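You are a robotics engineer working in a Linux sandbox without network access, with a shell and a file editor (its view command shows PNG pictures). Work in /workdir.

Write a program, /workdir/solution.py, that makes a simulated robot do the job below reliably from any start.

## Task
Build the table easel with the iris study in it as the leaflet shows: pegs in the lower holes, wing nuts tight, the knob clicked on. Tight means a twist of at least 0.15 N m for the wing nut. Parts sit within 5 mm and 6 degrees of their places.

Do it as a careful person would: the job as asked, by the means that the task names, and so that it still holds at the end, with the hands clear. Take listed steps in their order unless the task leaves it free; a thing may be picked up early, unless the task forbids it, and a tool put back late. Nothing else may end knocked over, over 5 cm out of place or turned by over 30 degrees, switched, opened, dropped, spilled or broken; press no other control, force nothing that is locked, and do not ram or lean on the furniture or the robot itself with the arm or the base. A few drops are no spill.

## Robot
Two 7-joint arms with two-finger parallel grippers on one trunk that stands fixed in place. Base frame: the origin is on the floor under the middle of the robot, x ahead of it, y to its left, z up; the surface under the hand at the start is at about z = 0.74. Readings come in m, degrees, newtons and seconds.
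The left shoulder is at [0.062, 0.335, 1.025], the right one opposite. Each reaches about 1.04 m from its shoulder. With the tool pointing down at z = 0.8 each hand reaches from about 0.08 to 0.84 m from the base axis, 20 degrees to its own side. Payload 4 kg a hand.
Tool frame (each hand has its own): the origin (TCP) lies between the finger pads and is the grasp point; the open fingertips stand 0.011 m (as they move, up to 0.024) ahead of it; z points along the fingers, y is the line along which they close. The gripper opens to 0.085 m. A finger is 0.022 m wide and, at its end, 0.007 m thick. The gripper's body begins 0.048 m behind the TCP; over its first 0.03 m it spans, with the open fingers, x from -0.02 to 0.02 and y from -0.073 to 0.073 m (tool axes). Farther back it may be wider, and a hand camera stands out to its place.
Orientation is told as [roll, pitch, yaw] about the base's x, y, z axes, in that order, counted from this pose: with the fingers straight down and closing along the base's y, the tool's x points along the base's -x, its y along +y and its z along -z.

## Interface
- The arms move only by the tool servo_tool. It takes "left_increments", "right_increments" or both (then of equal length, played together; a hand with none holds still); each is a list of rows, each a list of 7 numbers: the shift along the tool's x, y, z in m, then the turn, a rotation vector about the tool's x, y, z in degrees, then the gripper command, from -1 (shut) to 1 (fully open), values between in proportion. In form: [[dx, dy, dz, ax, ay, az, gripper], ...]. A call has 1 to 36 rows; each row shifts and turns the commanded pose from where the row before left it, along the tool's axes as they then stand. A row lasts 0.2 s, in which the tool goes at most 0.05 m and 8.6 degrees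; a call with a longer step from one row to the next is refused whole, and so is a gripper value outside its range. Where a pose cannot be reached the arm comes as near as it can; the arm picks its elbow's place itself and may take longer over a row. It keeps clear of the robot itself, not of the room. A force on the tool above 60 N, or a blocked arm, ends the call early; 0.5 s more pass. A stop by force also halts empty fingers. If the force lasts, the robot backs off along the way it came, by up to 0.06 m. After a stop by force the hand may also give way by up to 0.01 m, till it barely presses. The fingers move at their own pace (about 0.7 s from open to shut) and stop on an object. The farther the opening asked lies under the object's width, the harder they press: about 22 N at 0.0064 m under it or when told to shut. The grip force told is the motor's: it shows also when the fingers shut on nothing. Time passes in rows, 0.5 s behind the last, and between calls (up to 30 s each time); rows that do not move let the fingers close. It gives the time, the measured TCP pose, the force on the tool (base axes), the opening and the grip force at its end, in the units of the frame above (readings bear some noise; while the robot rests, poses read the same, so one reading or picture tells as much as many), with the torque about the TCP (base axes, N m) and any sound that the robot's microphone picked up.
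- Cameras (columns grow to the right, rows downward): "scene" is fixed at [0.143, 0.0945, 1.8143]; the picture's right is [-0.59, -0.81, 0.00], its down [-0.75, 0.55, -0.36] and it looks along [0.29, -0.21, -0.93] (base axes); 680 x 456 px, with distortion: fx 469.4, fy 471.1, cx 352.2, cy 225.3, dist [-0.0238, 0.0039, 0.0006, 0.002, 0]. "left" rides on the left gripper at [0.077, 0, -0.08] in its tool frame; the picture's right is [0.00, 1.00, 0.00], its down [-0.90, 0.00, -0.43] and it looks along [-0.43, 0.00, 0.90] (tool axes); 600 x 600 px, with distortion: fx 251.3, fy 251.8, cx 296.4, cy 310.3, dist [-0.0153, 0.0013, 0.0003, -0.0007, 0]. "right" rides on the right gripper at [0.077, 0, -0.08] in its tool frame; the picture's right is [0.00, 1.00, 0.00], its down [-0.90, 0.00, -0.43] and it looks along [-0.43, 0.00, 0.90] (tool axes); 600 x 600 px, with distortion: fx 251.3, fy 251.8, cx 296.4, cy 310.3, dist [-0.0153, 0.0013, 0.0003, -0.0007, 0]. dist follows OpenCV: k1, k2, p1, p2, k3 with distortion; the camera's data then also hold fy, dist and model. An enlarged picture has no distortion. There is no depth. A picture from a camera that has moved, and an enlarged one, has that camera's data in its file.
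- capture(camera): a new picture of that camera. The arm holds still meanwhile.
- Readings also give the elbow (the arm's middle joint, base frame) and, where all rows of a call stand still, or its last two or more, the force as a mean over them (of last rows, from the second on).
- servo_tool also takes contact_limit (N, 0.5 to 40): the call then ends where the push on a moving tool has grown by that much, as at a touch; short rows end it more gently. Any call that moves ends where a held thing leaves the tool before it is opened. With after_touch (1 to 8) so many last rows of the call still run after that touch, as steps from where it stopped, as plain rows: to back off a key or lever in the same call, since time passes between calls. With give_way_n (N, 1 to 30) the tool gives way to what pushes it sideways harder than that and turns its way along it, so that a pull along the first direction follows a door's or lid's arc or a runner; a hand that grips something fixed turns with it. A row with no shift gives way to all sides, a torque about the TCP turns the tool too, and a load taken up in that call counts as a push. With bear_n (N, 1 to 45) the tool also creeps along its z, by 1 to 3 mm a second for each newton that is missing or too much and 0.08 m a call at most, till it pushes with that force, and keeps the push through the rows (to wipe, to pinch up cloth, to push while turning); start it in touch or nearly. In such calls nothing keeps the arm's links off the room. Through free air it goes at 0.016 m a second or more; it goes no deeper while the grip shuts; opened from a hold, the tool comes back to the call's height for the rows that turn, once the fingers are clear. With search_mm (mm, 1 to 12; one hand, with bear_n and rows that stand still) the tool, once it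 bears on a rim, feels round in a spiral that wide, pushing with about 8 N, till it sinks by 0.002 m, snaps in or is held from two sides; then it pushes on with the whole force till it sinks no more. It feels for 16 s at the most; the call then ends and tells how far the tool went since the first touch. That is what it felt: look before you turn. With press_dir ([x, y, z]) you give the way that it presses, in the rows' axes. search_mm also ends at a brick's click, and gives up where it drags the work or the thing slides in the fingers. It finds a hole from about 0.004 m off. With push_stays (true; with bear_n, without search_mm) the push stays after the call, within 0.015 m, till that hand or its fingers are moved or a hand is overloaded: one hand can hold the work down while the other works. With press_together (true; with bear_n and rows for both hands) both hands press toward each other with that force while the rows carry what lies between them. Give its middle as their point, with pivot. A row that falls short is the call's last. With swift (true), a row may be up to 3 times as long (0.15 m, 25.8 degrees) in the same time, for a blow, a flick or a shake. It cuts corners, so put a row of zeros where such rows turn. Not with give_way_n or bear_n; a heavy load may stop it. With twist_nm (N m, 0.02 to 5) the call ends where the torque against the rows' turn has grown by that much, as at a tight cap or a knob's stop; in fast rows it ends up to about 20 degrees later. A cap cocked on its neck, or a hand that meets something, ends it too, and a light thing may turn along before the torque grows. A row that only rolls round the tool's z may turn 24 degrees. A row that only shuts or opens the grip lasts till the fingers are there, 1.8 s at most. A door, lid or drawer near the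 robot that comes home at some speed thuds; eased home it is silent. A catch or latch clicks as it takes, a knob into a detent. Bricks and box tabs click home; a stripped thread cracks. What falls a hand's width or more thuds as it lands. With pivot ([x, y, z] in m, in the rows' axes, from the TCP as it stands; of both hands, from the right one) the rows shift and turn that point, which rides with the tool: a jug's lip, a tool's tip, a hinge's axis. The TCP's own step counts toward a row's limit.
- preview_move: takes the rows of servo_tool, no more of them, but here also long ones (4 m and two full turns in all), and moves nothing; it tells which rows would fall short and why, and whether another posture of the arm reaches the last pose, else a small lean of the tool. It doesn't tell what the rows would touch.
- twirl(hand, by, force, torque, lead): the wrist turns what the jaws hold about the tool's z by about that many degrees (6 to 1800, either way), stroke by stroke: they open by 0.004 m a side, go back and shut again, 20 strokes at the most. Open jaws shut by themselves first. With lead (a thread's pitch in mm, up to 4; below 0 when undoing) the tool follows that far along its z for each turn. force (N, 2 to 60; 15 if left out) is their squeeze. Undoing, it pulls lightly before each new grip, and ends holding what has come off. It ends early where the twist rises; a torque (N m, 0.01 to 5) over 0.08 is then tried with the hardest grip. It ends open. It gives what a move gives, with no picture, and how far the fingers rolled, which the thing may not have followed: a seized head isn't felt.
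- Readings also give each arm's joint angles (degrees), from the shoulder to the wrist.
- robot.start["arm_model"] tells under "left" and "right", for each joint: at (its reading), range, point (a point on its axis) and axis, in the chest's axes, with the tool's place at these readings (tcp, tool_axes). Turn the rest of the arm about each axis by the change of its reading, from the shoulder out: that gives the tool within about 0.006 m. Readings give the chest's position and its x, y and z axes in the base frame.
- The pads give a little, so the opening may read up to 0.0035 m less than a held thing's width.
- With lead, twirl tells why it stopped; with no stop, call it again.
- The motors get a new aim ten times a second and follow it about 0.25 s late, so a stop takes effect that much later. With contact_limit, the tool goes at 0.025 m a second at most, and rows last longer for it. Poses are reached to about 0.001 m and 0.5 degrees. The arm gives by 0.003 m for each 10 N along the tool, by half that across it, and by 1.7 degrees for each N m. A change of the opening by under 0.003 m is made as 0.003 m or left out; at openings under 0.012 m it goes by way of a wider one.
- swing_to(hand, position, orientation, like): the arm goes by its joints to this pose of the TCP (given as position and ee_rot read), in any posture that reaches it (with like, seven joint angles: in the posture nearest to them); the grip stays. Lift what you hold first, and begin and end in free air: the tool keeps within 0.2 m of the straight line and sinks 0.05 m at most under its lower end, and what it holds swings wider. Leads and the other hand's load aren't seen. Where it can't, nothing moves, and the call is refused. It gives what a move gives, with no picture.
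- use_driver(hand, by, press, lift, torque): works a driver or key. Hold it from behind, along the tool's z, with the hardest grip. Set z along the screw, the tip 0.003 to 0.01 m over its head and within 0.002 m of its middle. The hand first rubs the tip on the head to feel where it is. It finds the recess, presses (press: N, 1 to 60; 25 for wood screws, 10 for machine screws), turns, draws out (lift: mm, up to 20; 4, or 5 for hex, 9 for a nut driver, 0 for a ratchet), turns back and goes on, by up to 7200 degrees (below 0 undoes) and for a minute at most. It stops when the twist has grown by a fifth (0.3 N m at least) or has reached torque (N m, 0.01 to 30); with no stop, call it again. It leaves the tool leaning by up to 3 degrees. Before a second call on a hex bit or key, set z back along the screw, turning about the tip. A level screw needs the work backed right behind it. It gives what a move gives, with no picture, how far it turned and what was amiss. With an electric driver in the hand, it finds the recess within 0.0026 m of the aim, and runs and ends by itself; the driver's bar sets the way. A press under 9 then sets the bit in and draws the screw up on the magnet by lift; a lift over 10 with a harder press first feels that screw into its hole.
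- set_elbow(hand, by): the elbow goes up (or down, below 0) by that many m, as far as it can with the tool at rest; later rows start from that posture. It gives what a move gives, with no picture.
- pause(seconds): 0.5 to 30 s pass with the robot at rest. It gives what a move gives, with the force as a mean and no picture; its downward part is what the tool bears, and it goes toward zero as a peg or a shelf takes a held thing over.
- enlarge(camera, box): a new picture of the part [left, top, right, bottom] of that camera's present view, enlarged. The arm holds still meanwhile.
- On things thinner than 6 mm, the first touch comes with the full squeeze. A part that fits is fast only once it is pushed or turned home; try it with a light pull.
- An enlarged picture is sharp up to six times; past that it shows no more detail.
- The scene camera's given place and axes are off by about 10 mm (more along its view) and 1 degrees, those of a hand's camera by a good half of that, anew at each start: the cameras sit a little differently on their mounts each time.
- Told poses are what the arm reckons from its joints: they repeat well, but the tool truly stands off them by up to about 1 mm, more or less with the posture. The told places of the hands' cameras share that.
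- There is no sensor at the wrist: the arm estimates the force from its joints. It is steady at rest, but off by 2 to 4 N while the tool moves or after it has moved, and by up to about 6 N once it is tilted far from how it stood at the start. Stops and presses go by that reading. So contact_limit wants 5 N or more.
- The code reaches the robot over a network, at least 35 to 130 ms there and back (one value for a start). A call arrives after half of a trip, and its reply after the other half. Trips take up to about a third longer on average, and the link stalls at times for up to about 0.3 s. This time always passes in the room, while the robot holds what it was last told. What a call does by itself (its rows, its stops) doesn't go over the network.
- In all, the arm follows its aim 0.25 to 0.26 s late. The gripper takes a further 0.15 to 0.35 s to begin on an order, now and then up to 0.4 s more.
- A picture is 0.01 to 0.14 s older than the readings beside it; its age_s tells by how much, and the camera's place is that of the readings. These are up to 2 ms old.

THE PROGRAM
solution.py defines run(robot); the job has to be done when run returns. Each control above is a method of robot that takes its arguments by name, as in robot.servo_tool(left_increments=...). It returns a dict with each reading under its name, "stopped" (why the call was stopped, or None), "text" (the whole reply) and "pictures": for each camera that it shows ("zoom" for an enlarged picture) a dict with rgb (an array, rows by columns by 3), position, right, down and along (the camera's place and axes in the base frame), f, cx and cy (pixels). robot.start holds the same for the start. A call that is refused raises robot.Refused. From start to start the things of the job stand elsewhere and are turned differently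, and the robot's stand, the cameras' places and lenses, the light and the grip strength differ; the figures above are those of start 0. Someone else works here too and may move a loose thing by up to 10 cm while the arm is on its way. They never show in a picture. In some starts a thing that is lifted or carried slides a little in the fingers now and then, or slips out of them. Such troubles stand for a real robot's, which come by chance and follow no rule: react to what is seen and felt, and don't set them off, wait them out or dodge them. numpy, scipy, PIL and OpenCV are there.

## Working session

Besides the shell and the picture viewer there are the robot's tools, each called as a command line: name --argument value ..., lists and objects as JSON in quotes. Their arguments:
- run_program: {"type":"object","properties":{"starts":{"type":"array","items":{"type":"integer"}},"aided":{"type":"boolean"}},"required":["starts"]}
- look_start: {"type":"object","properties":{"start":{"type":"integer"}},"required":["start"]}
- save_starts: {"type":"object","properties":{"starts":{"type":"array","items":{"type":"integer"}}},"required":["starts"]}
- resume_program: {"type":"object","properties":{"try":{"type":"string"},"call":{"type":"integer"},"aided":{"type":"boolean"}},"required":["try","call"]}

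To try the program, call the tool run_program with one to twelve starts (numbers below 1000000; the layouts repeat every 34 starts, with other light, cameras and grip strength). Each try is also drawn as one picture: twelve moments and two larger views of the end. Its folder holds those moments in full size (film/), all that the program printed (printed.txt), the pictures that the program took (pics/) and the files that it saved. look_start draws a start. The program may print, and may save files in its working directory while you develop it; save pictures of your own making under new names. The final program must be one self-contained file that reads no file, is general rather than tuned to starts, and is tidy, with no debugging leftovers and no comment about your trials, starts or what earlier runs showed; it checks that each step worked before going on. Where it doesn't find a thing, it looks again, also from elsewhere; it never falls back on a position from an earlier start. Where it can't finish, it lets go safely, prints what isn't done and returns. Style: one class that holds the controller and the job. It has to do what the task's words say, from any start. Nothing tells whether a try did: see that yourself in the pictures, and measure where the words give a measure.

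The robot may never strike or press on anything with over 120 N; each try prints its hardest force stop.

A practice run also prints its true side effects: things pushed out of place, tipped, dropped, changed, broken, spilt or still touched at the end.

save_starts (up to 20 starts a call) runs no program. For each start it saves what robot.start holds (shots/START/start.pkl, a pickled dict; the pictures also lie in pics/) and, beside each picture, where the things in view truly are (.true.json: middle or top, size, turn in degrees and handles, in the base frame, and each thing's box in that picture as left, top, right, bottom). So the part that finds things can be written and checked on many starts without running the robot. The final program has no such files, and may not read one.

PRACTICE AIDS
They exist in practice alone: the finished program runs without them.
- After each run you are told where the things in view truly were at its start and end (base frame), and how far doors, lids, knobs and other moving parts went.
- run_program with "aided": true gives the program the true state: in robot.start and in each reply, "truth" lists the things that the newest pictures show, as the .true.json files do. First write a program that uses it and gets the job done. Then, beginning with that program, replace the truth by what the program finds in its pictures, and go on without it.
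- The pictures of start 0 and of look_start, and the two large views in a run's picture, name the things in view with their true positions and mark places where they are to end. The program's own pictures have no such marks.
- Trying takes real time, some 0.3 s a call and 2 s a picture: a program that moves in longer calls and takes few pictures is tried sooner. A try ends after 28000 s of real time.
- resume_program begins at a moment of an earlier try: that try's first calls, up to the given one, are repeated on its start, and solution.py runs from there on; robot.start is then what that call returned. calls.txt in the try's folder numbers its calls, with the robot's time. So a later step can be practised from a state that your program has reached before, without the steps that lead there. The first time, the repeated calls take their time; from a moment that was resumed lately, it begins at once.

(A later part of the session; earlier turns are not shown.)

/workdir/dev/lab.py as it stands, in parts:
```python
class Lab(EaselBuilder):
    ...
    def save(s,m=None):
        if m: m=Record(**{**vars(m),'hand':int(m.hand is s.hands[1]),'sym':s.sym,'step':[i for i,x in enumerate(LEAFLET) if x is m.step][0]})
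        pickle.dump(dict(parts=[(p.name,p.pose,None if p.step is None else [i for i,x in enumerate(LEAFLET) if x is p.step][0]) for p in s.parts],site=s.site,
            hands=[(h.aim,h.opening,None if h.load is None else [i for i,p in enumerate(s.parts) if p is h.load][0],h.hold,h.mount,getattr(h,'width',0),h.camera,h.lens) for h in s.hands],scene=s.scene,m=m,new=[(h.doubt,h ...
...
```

```bash
cd /workdir; ls -d runs/059_start* ; ls runs/059_start124 runs/059_start124/film; ls runs/059_start124/pics | tail -12; md5sum solution.py; wc -l solution.py; ls old/src059
```

```text
runs/059_start124
runs/059_start125
runs/059_start126
runs/059_start127
runs/059_start128
runs/059_start129
runs/059_start130
runs/059_start131
runs/059_start132
runs/059_start133
runs/059_start134
runs/059_start135
runs/059_start124:
calls.txt
film
film.png
pics
printed.txt
solution.py

runs/059_start124/film:
00_0s.png
01_70s.png
02_120s.png
03_176s.png
04_282s.png
05_393s.png
06_613s.png
07_841s.png
08_1040s.png
09_1227s.png
10_1515s.png
11_1721s.png
983_zoom.json
983_zoom.png
986_zoom.json
986_zoom.png
988_zoom.json
988_zoom.png
994_zoom.json
994_zoom.png
997_zoom.json
997_zoom.png
999_zoom.json
999_zoom.png
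c1eaf4da174ae27d7d15361dcd616831  solution.py
3262 solution.py
a_geom.py
b_arm.py
c_vision.py
d_parts.py
e_find.py
m_class.py
n_move.py
o_plan.py
p_look.py
q_calib.py
r_survey.py
s_handle.py
t_job.py
```

```bash
cd /workdir; for s in $(seq 124 135); do cmp -s solution.py runs/059_start$s/solution.py && echo -n "same " || echo -n "DIFF "; tail -1 runs/059_start$s/printed.txt; done
cat > /tmp/mont059.py <<'EOF'
import glob, os, re
from PIL import Image, ImageDraw
W = 300
for part, starts in enumerate([range(124, 130), range(130, 136)]):
    sheet = Image.new('RGB', (W * 6 + 150, W * 6), 'white')
    d = ImageDraw.Draw(sheet)
    for r, s in enumerate(starts):
        ps = sorted(glob.glob(f'runs/059_start{s}/pics/*.png'), key=lambda p: int(re.match(r'\d+', os.path.basename(p)).group()))
        last = sorted(glob.glob(f'runs/059_start{s}/film/*.png'))[-1]
        for c, p in enumerate(ps[-5:] + [last]):
            im = Image.open(p).convert('RGB')
            im.thumbnail((W + (150 if c == 5 else 0), W))
            sheet.paste(im, (c * W, r * W))
            d.text((c * W + 3, r * W + 3), f'{s} {os.path.basename(p)}', fill='red')
    sheet.save(f'/tmp/end059_{part}.png')
EOF
python3 /tmp/mont059.py; ls -la /tmp/end059_*
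```

```text
same The easel is built.
same The easel is built.
same The easel is built.
same The easel is built.
same The easel is built.
same The easel is built.
same The easel is built.
same The easel is built.
same The easel is built.
same The easel is built.
same The easel is built.
same The easel is built.
-rw-r--r-- 1 agent agent 4495848 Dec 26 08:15 /tmp/end059_0.png
-rw-r--r-- 1 agent agent 4478618 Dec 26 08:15 /tmp/end059_1.png
```

View /tmp/end059_0.png

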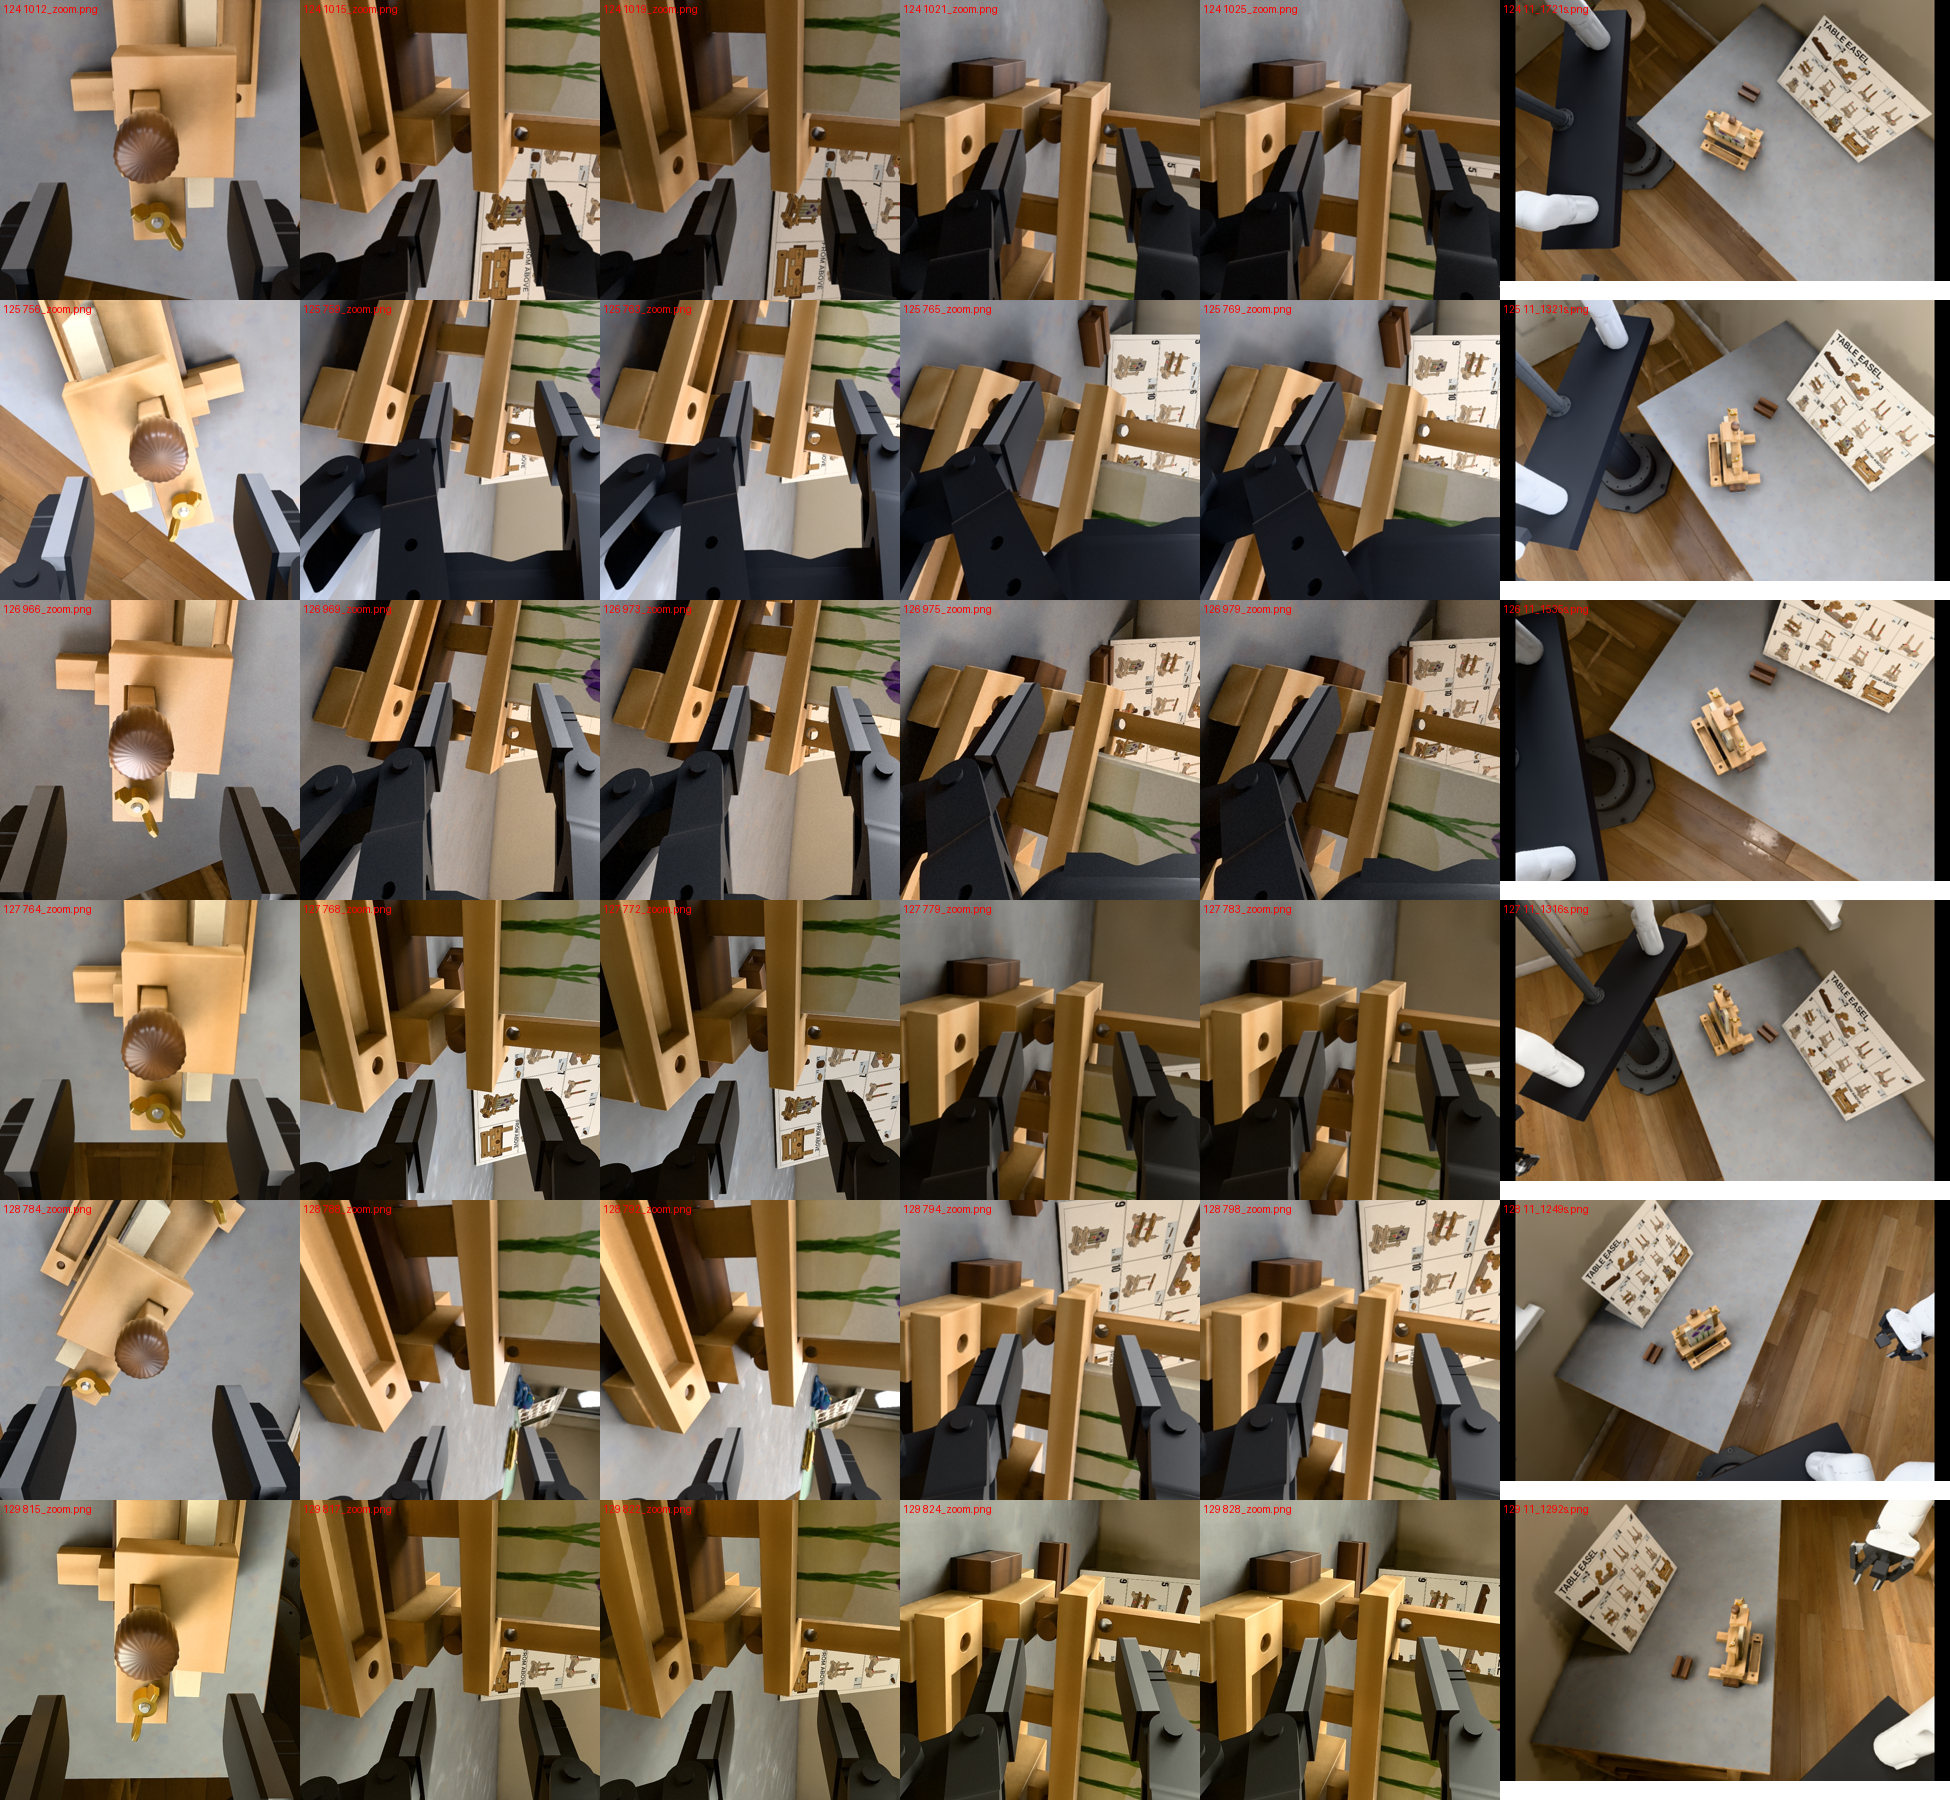

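View /tmp/end059_1.png

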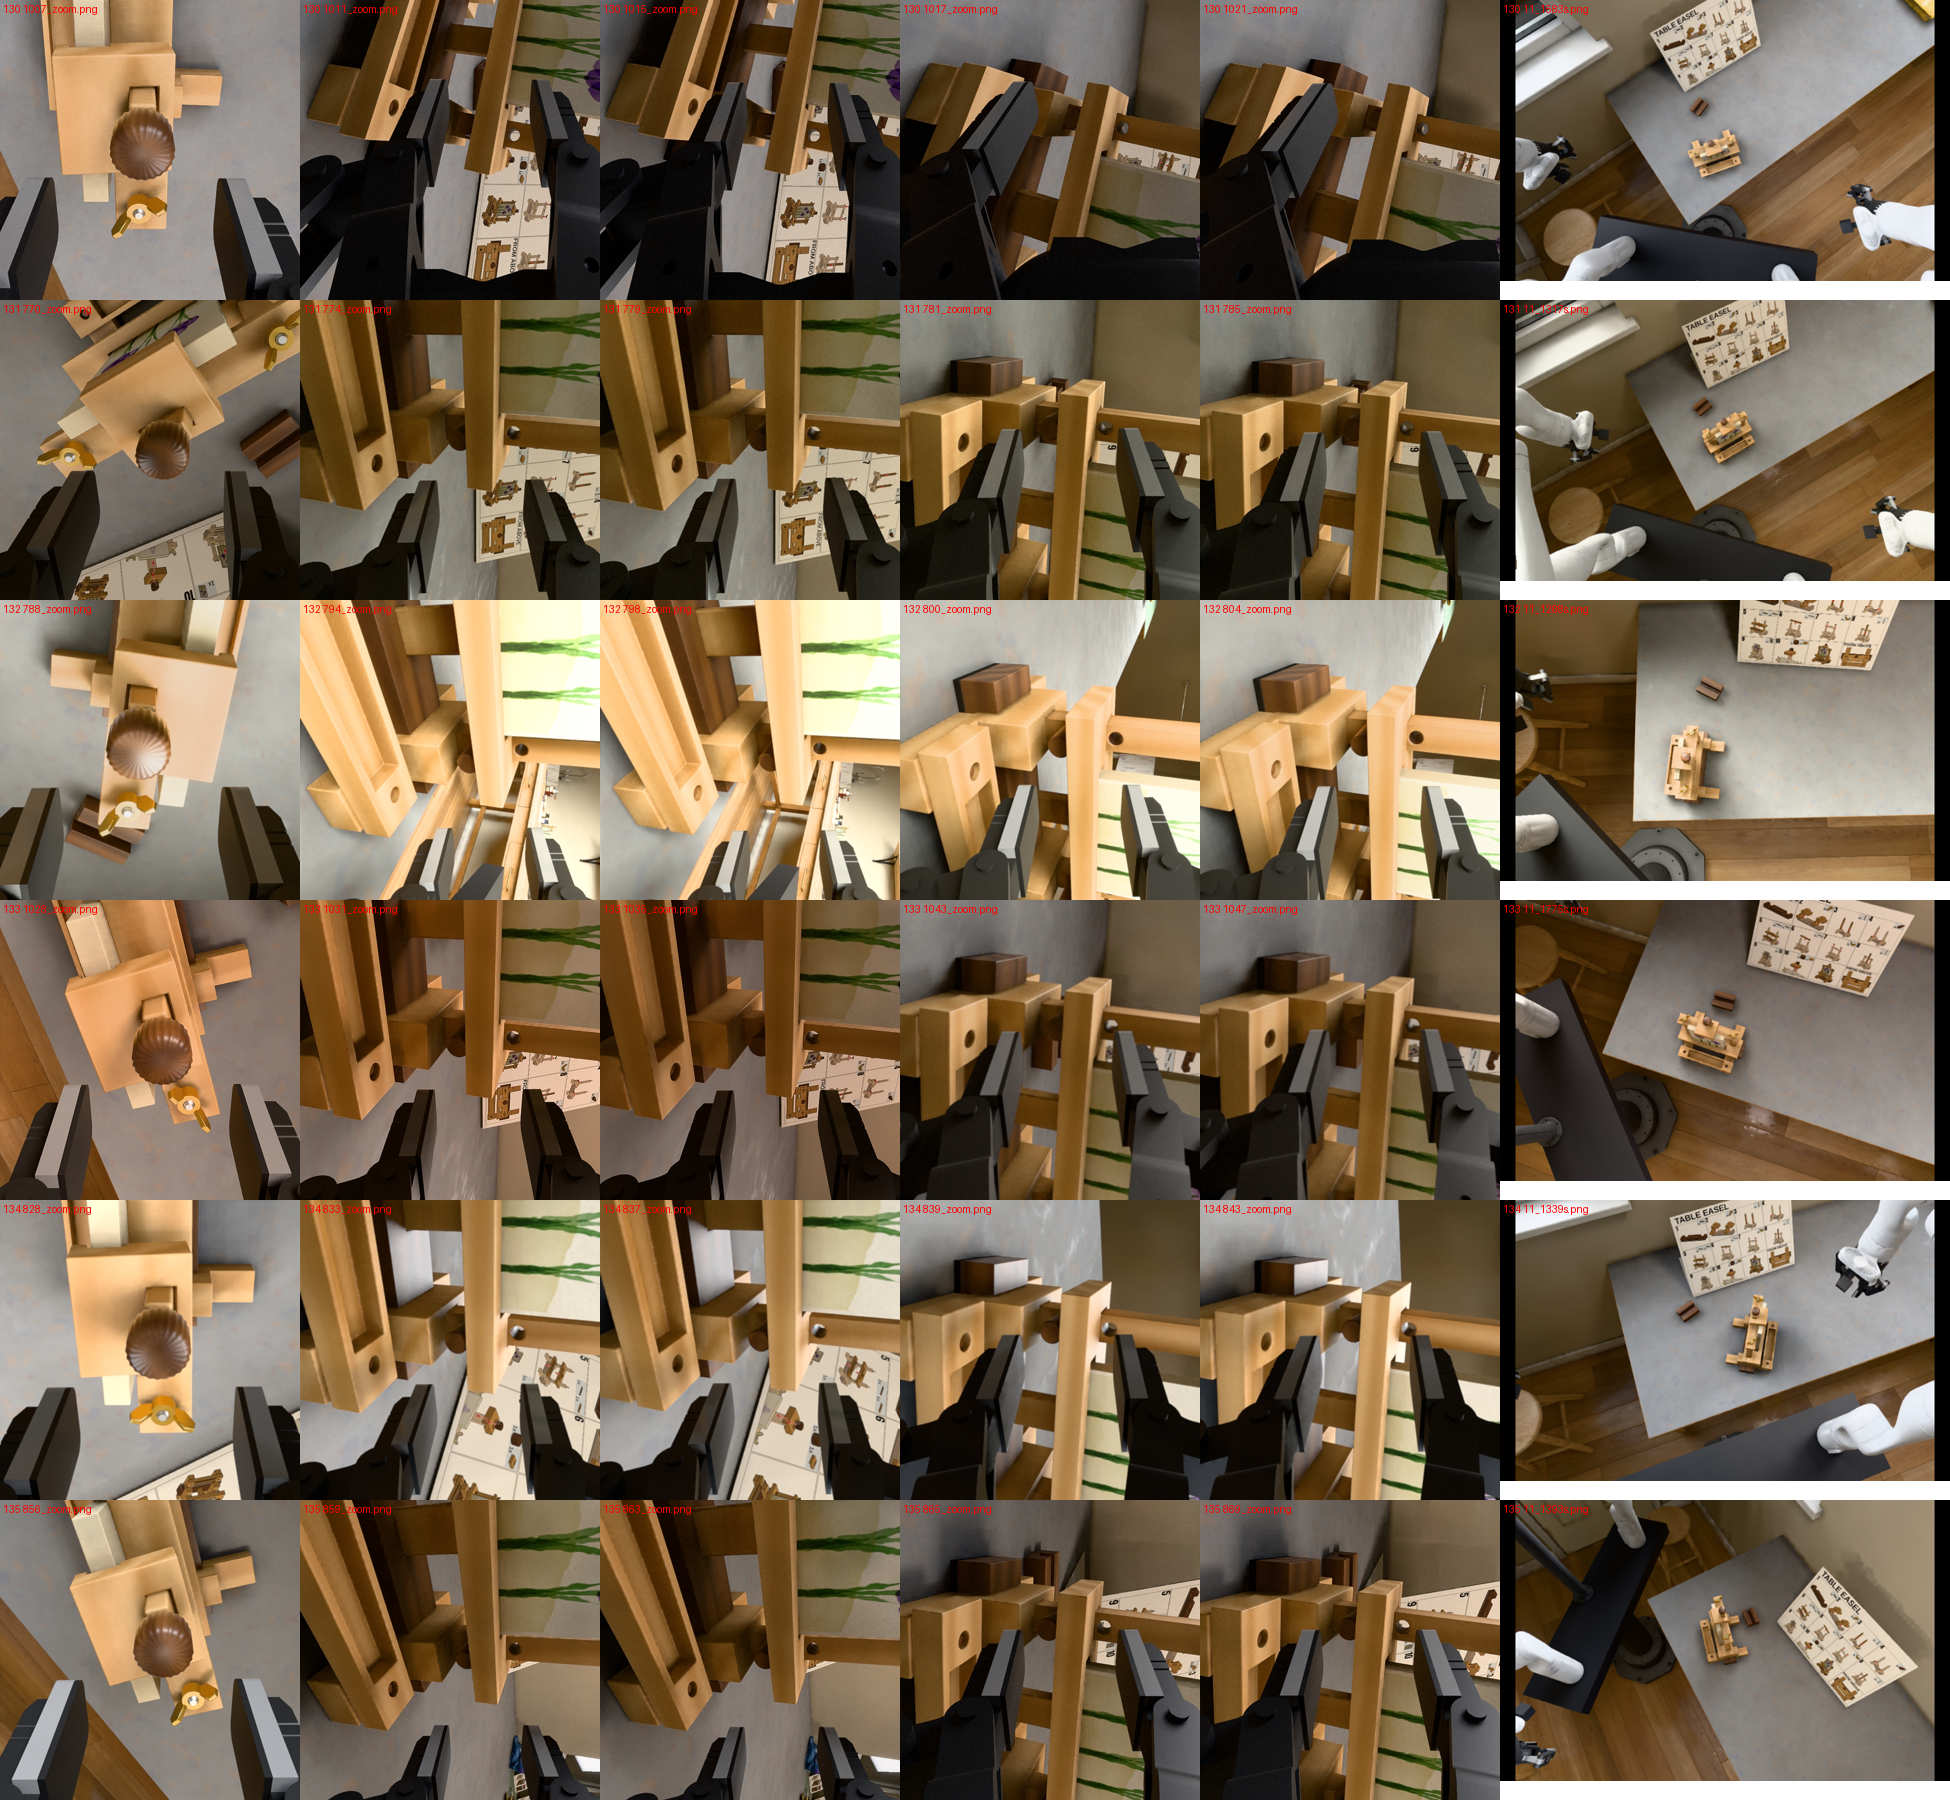

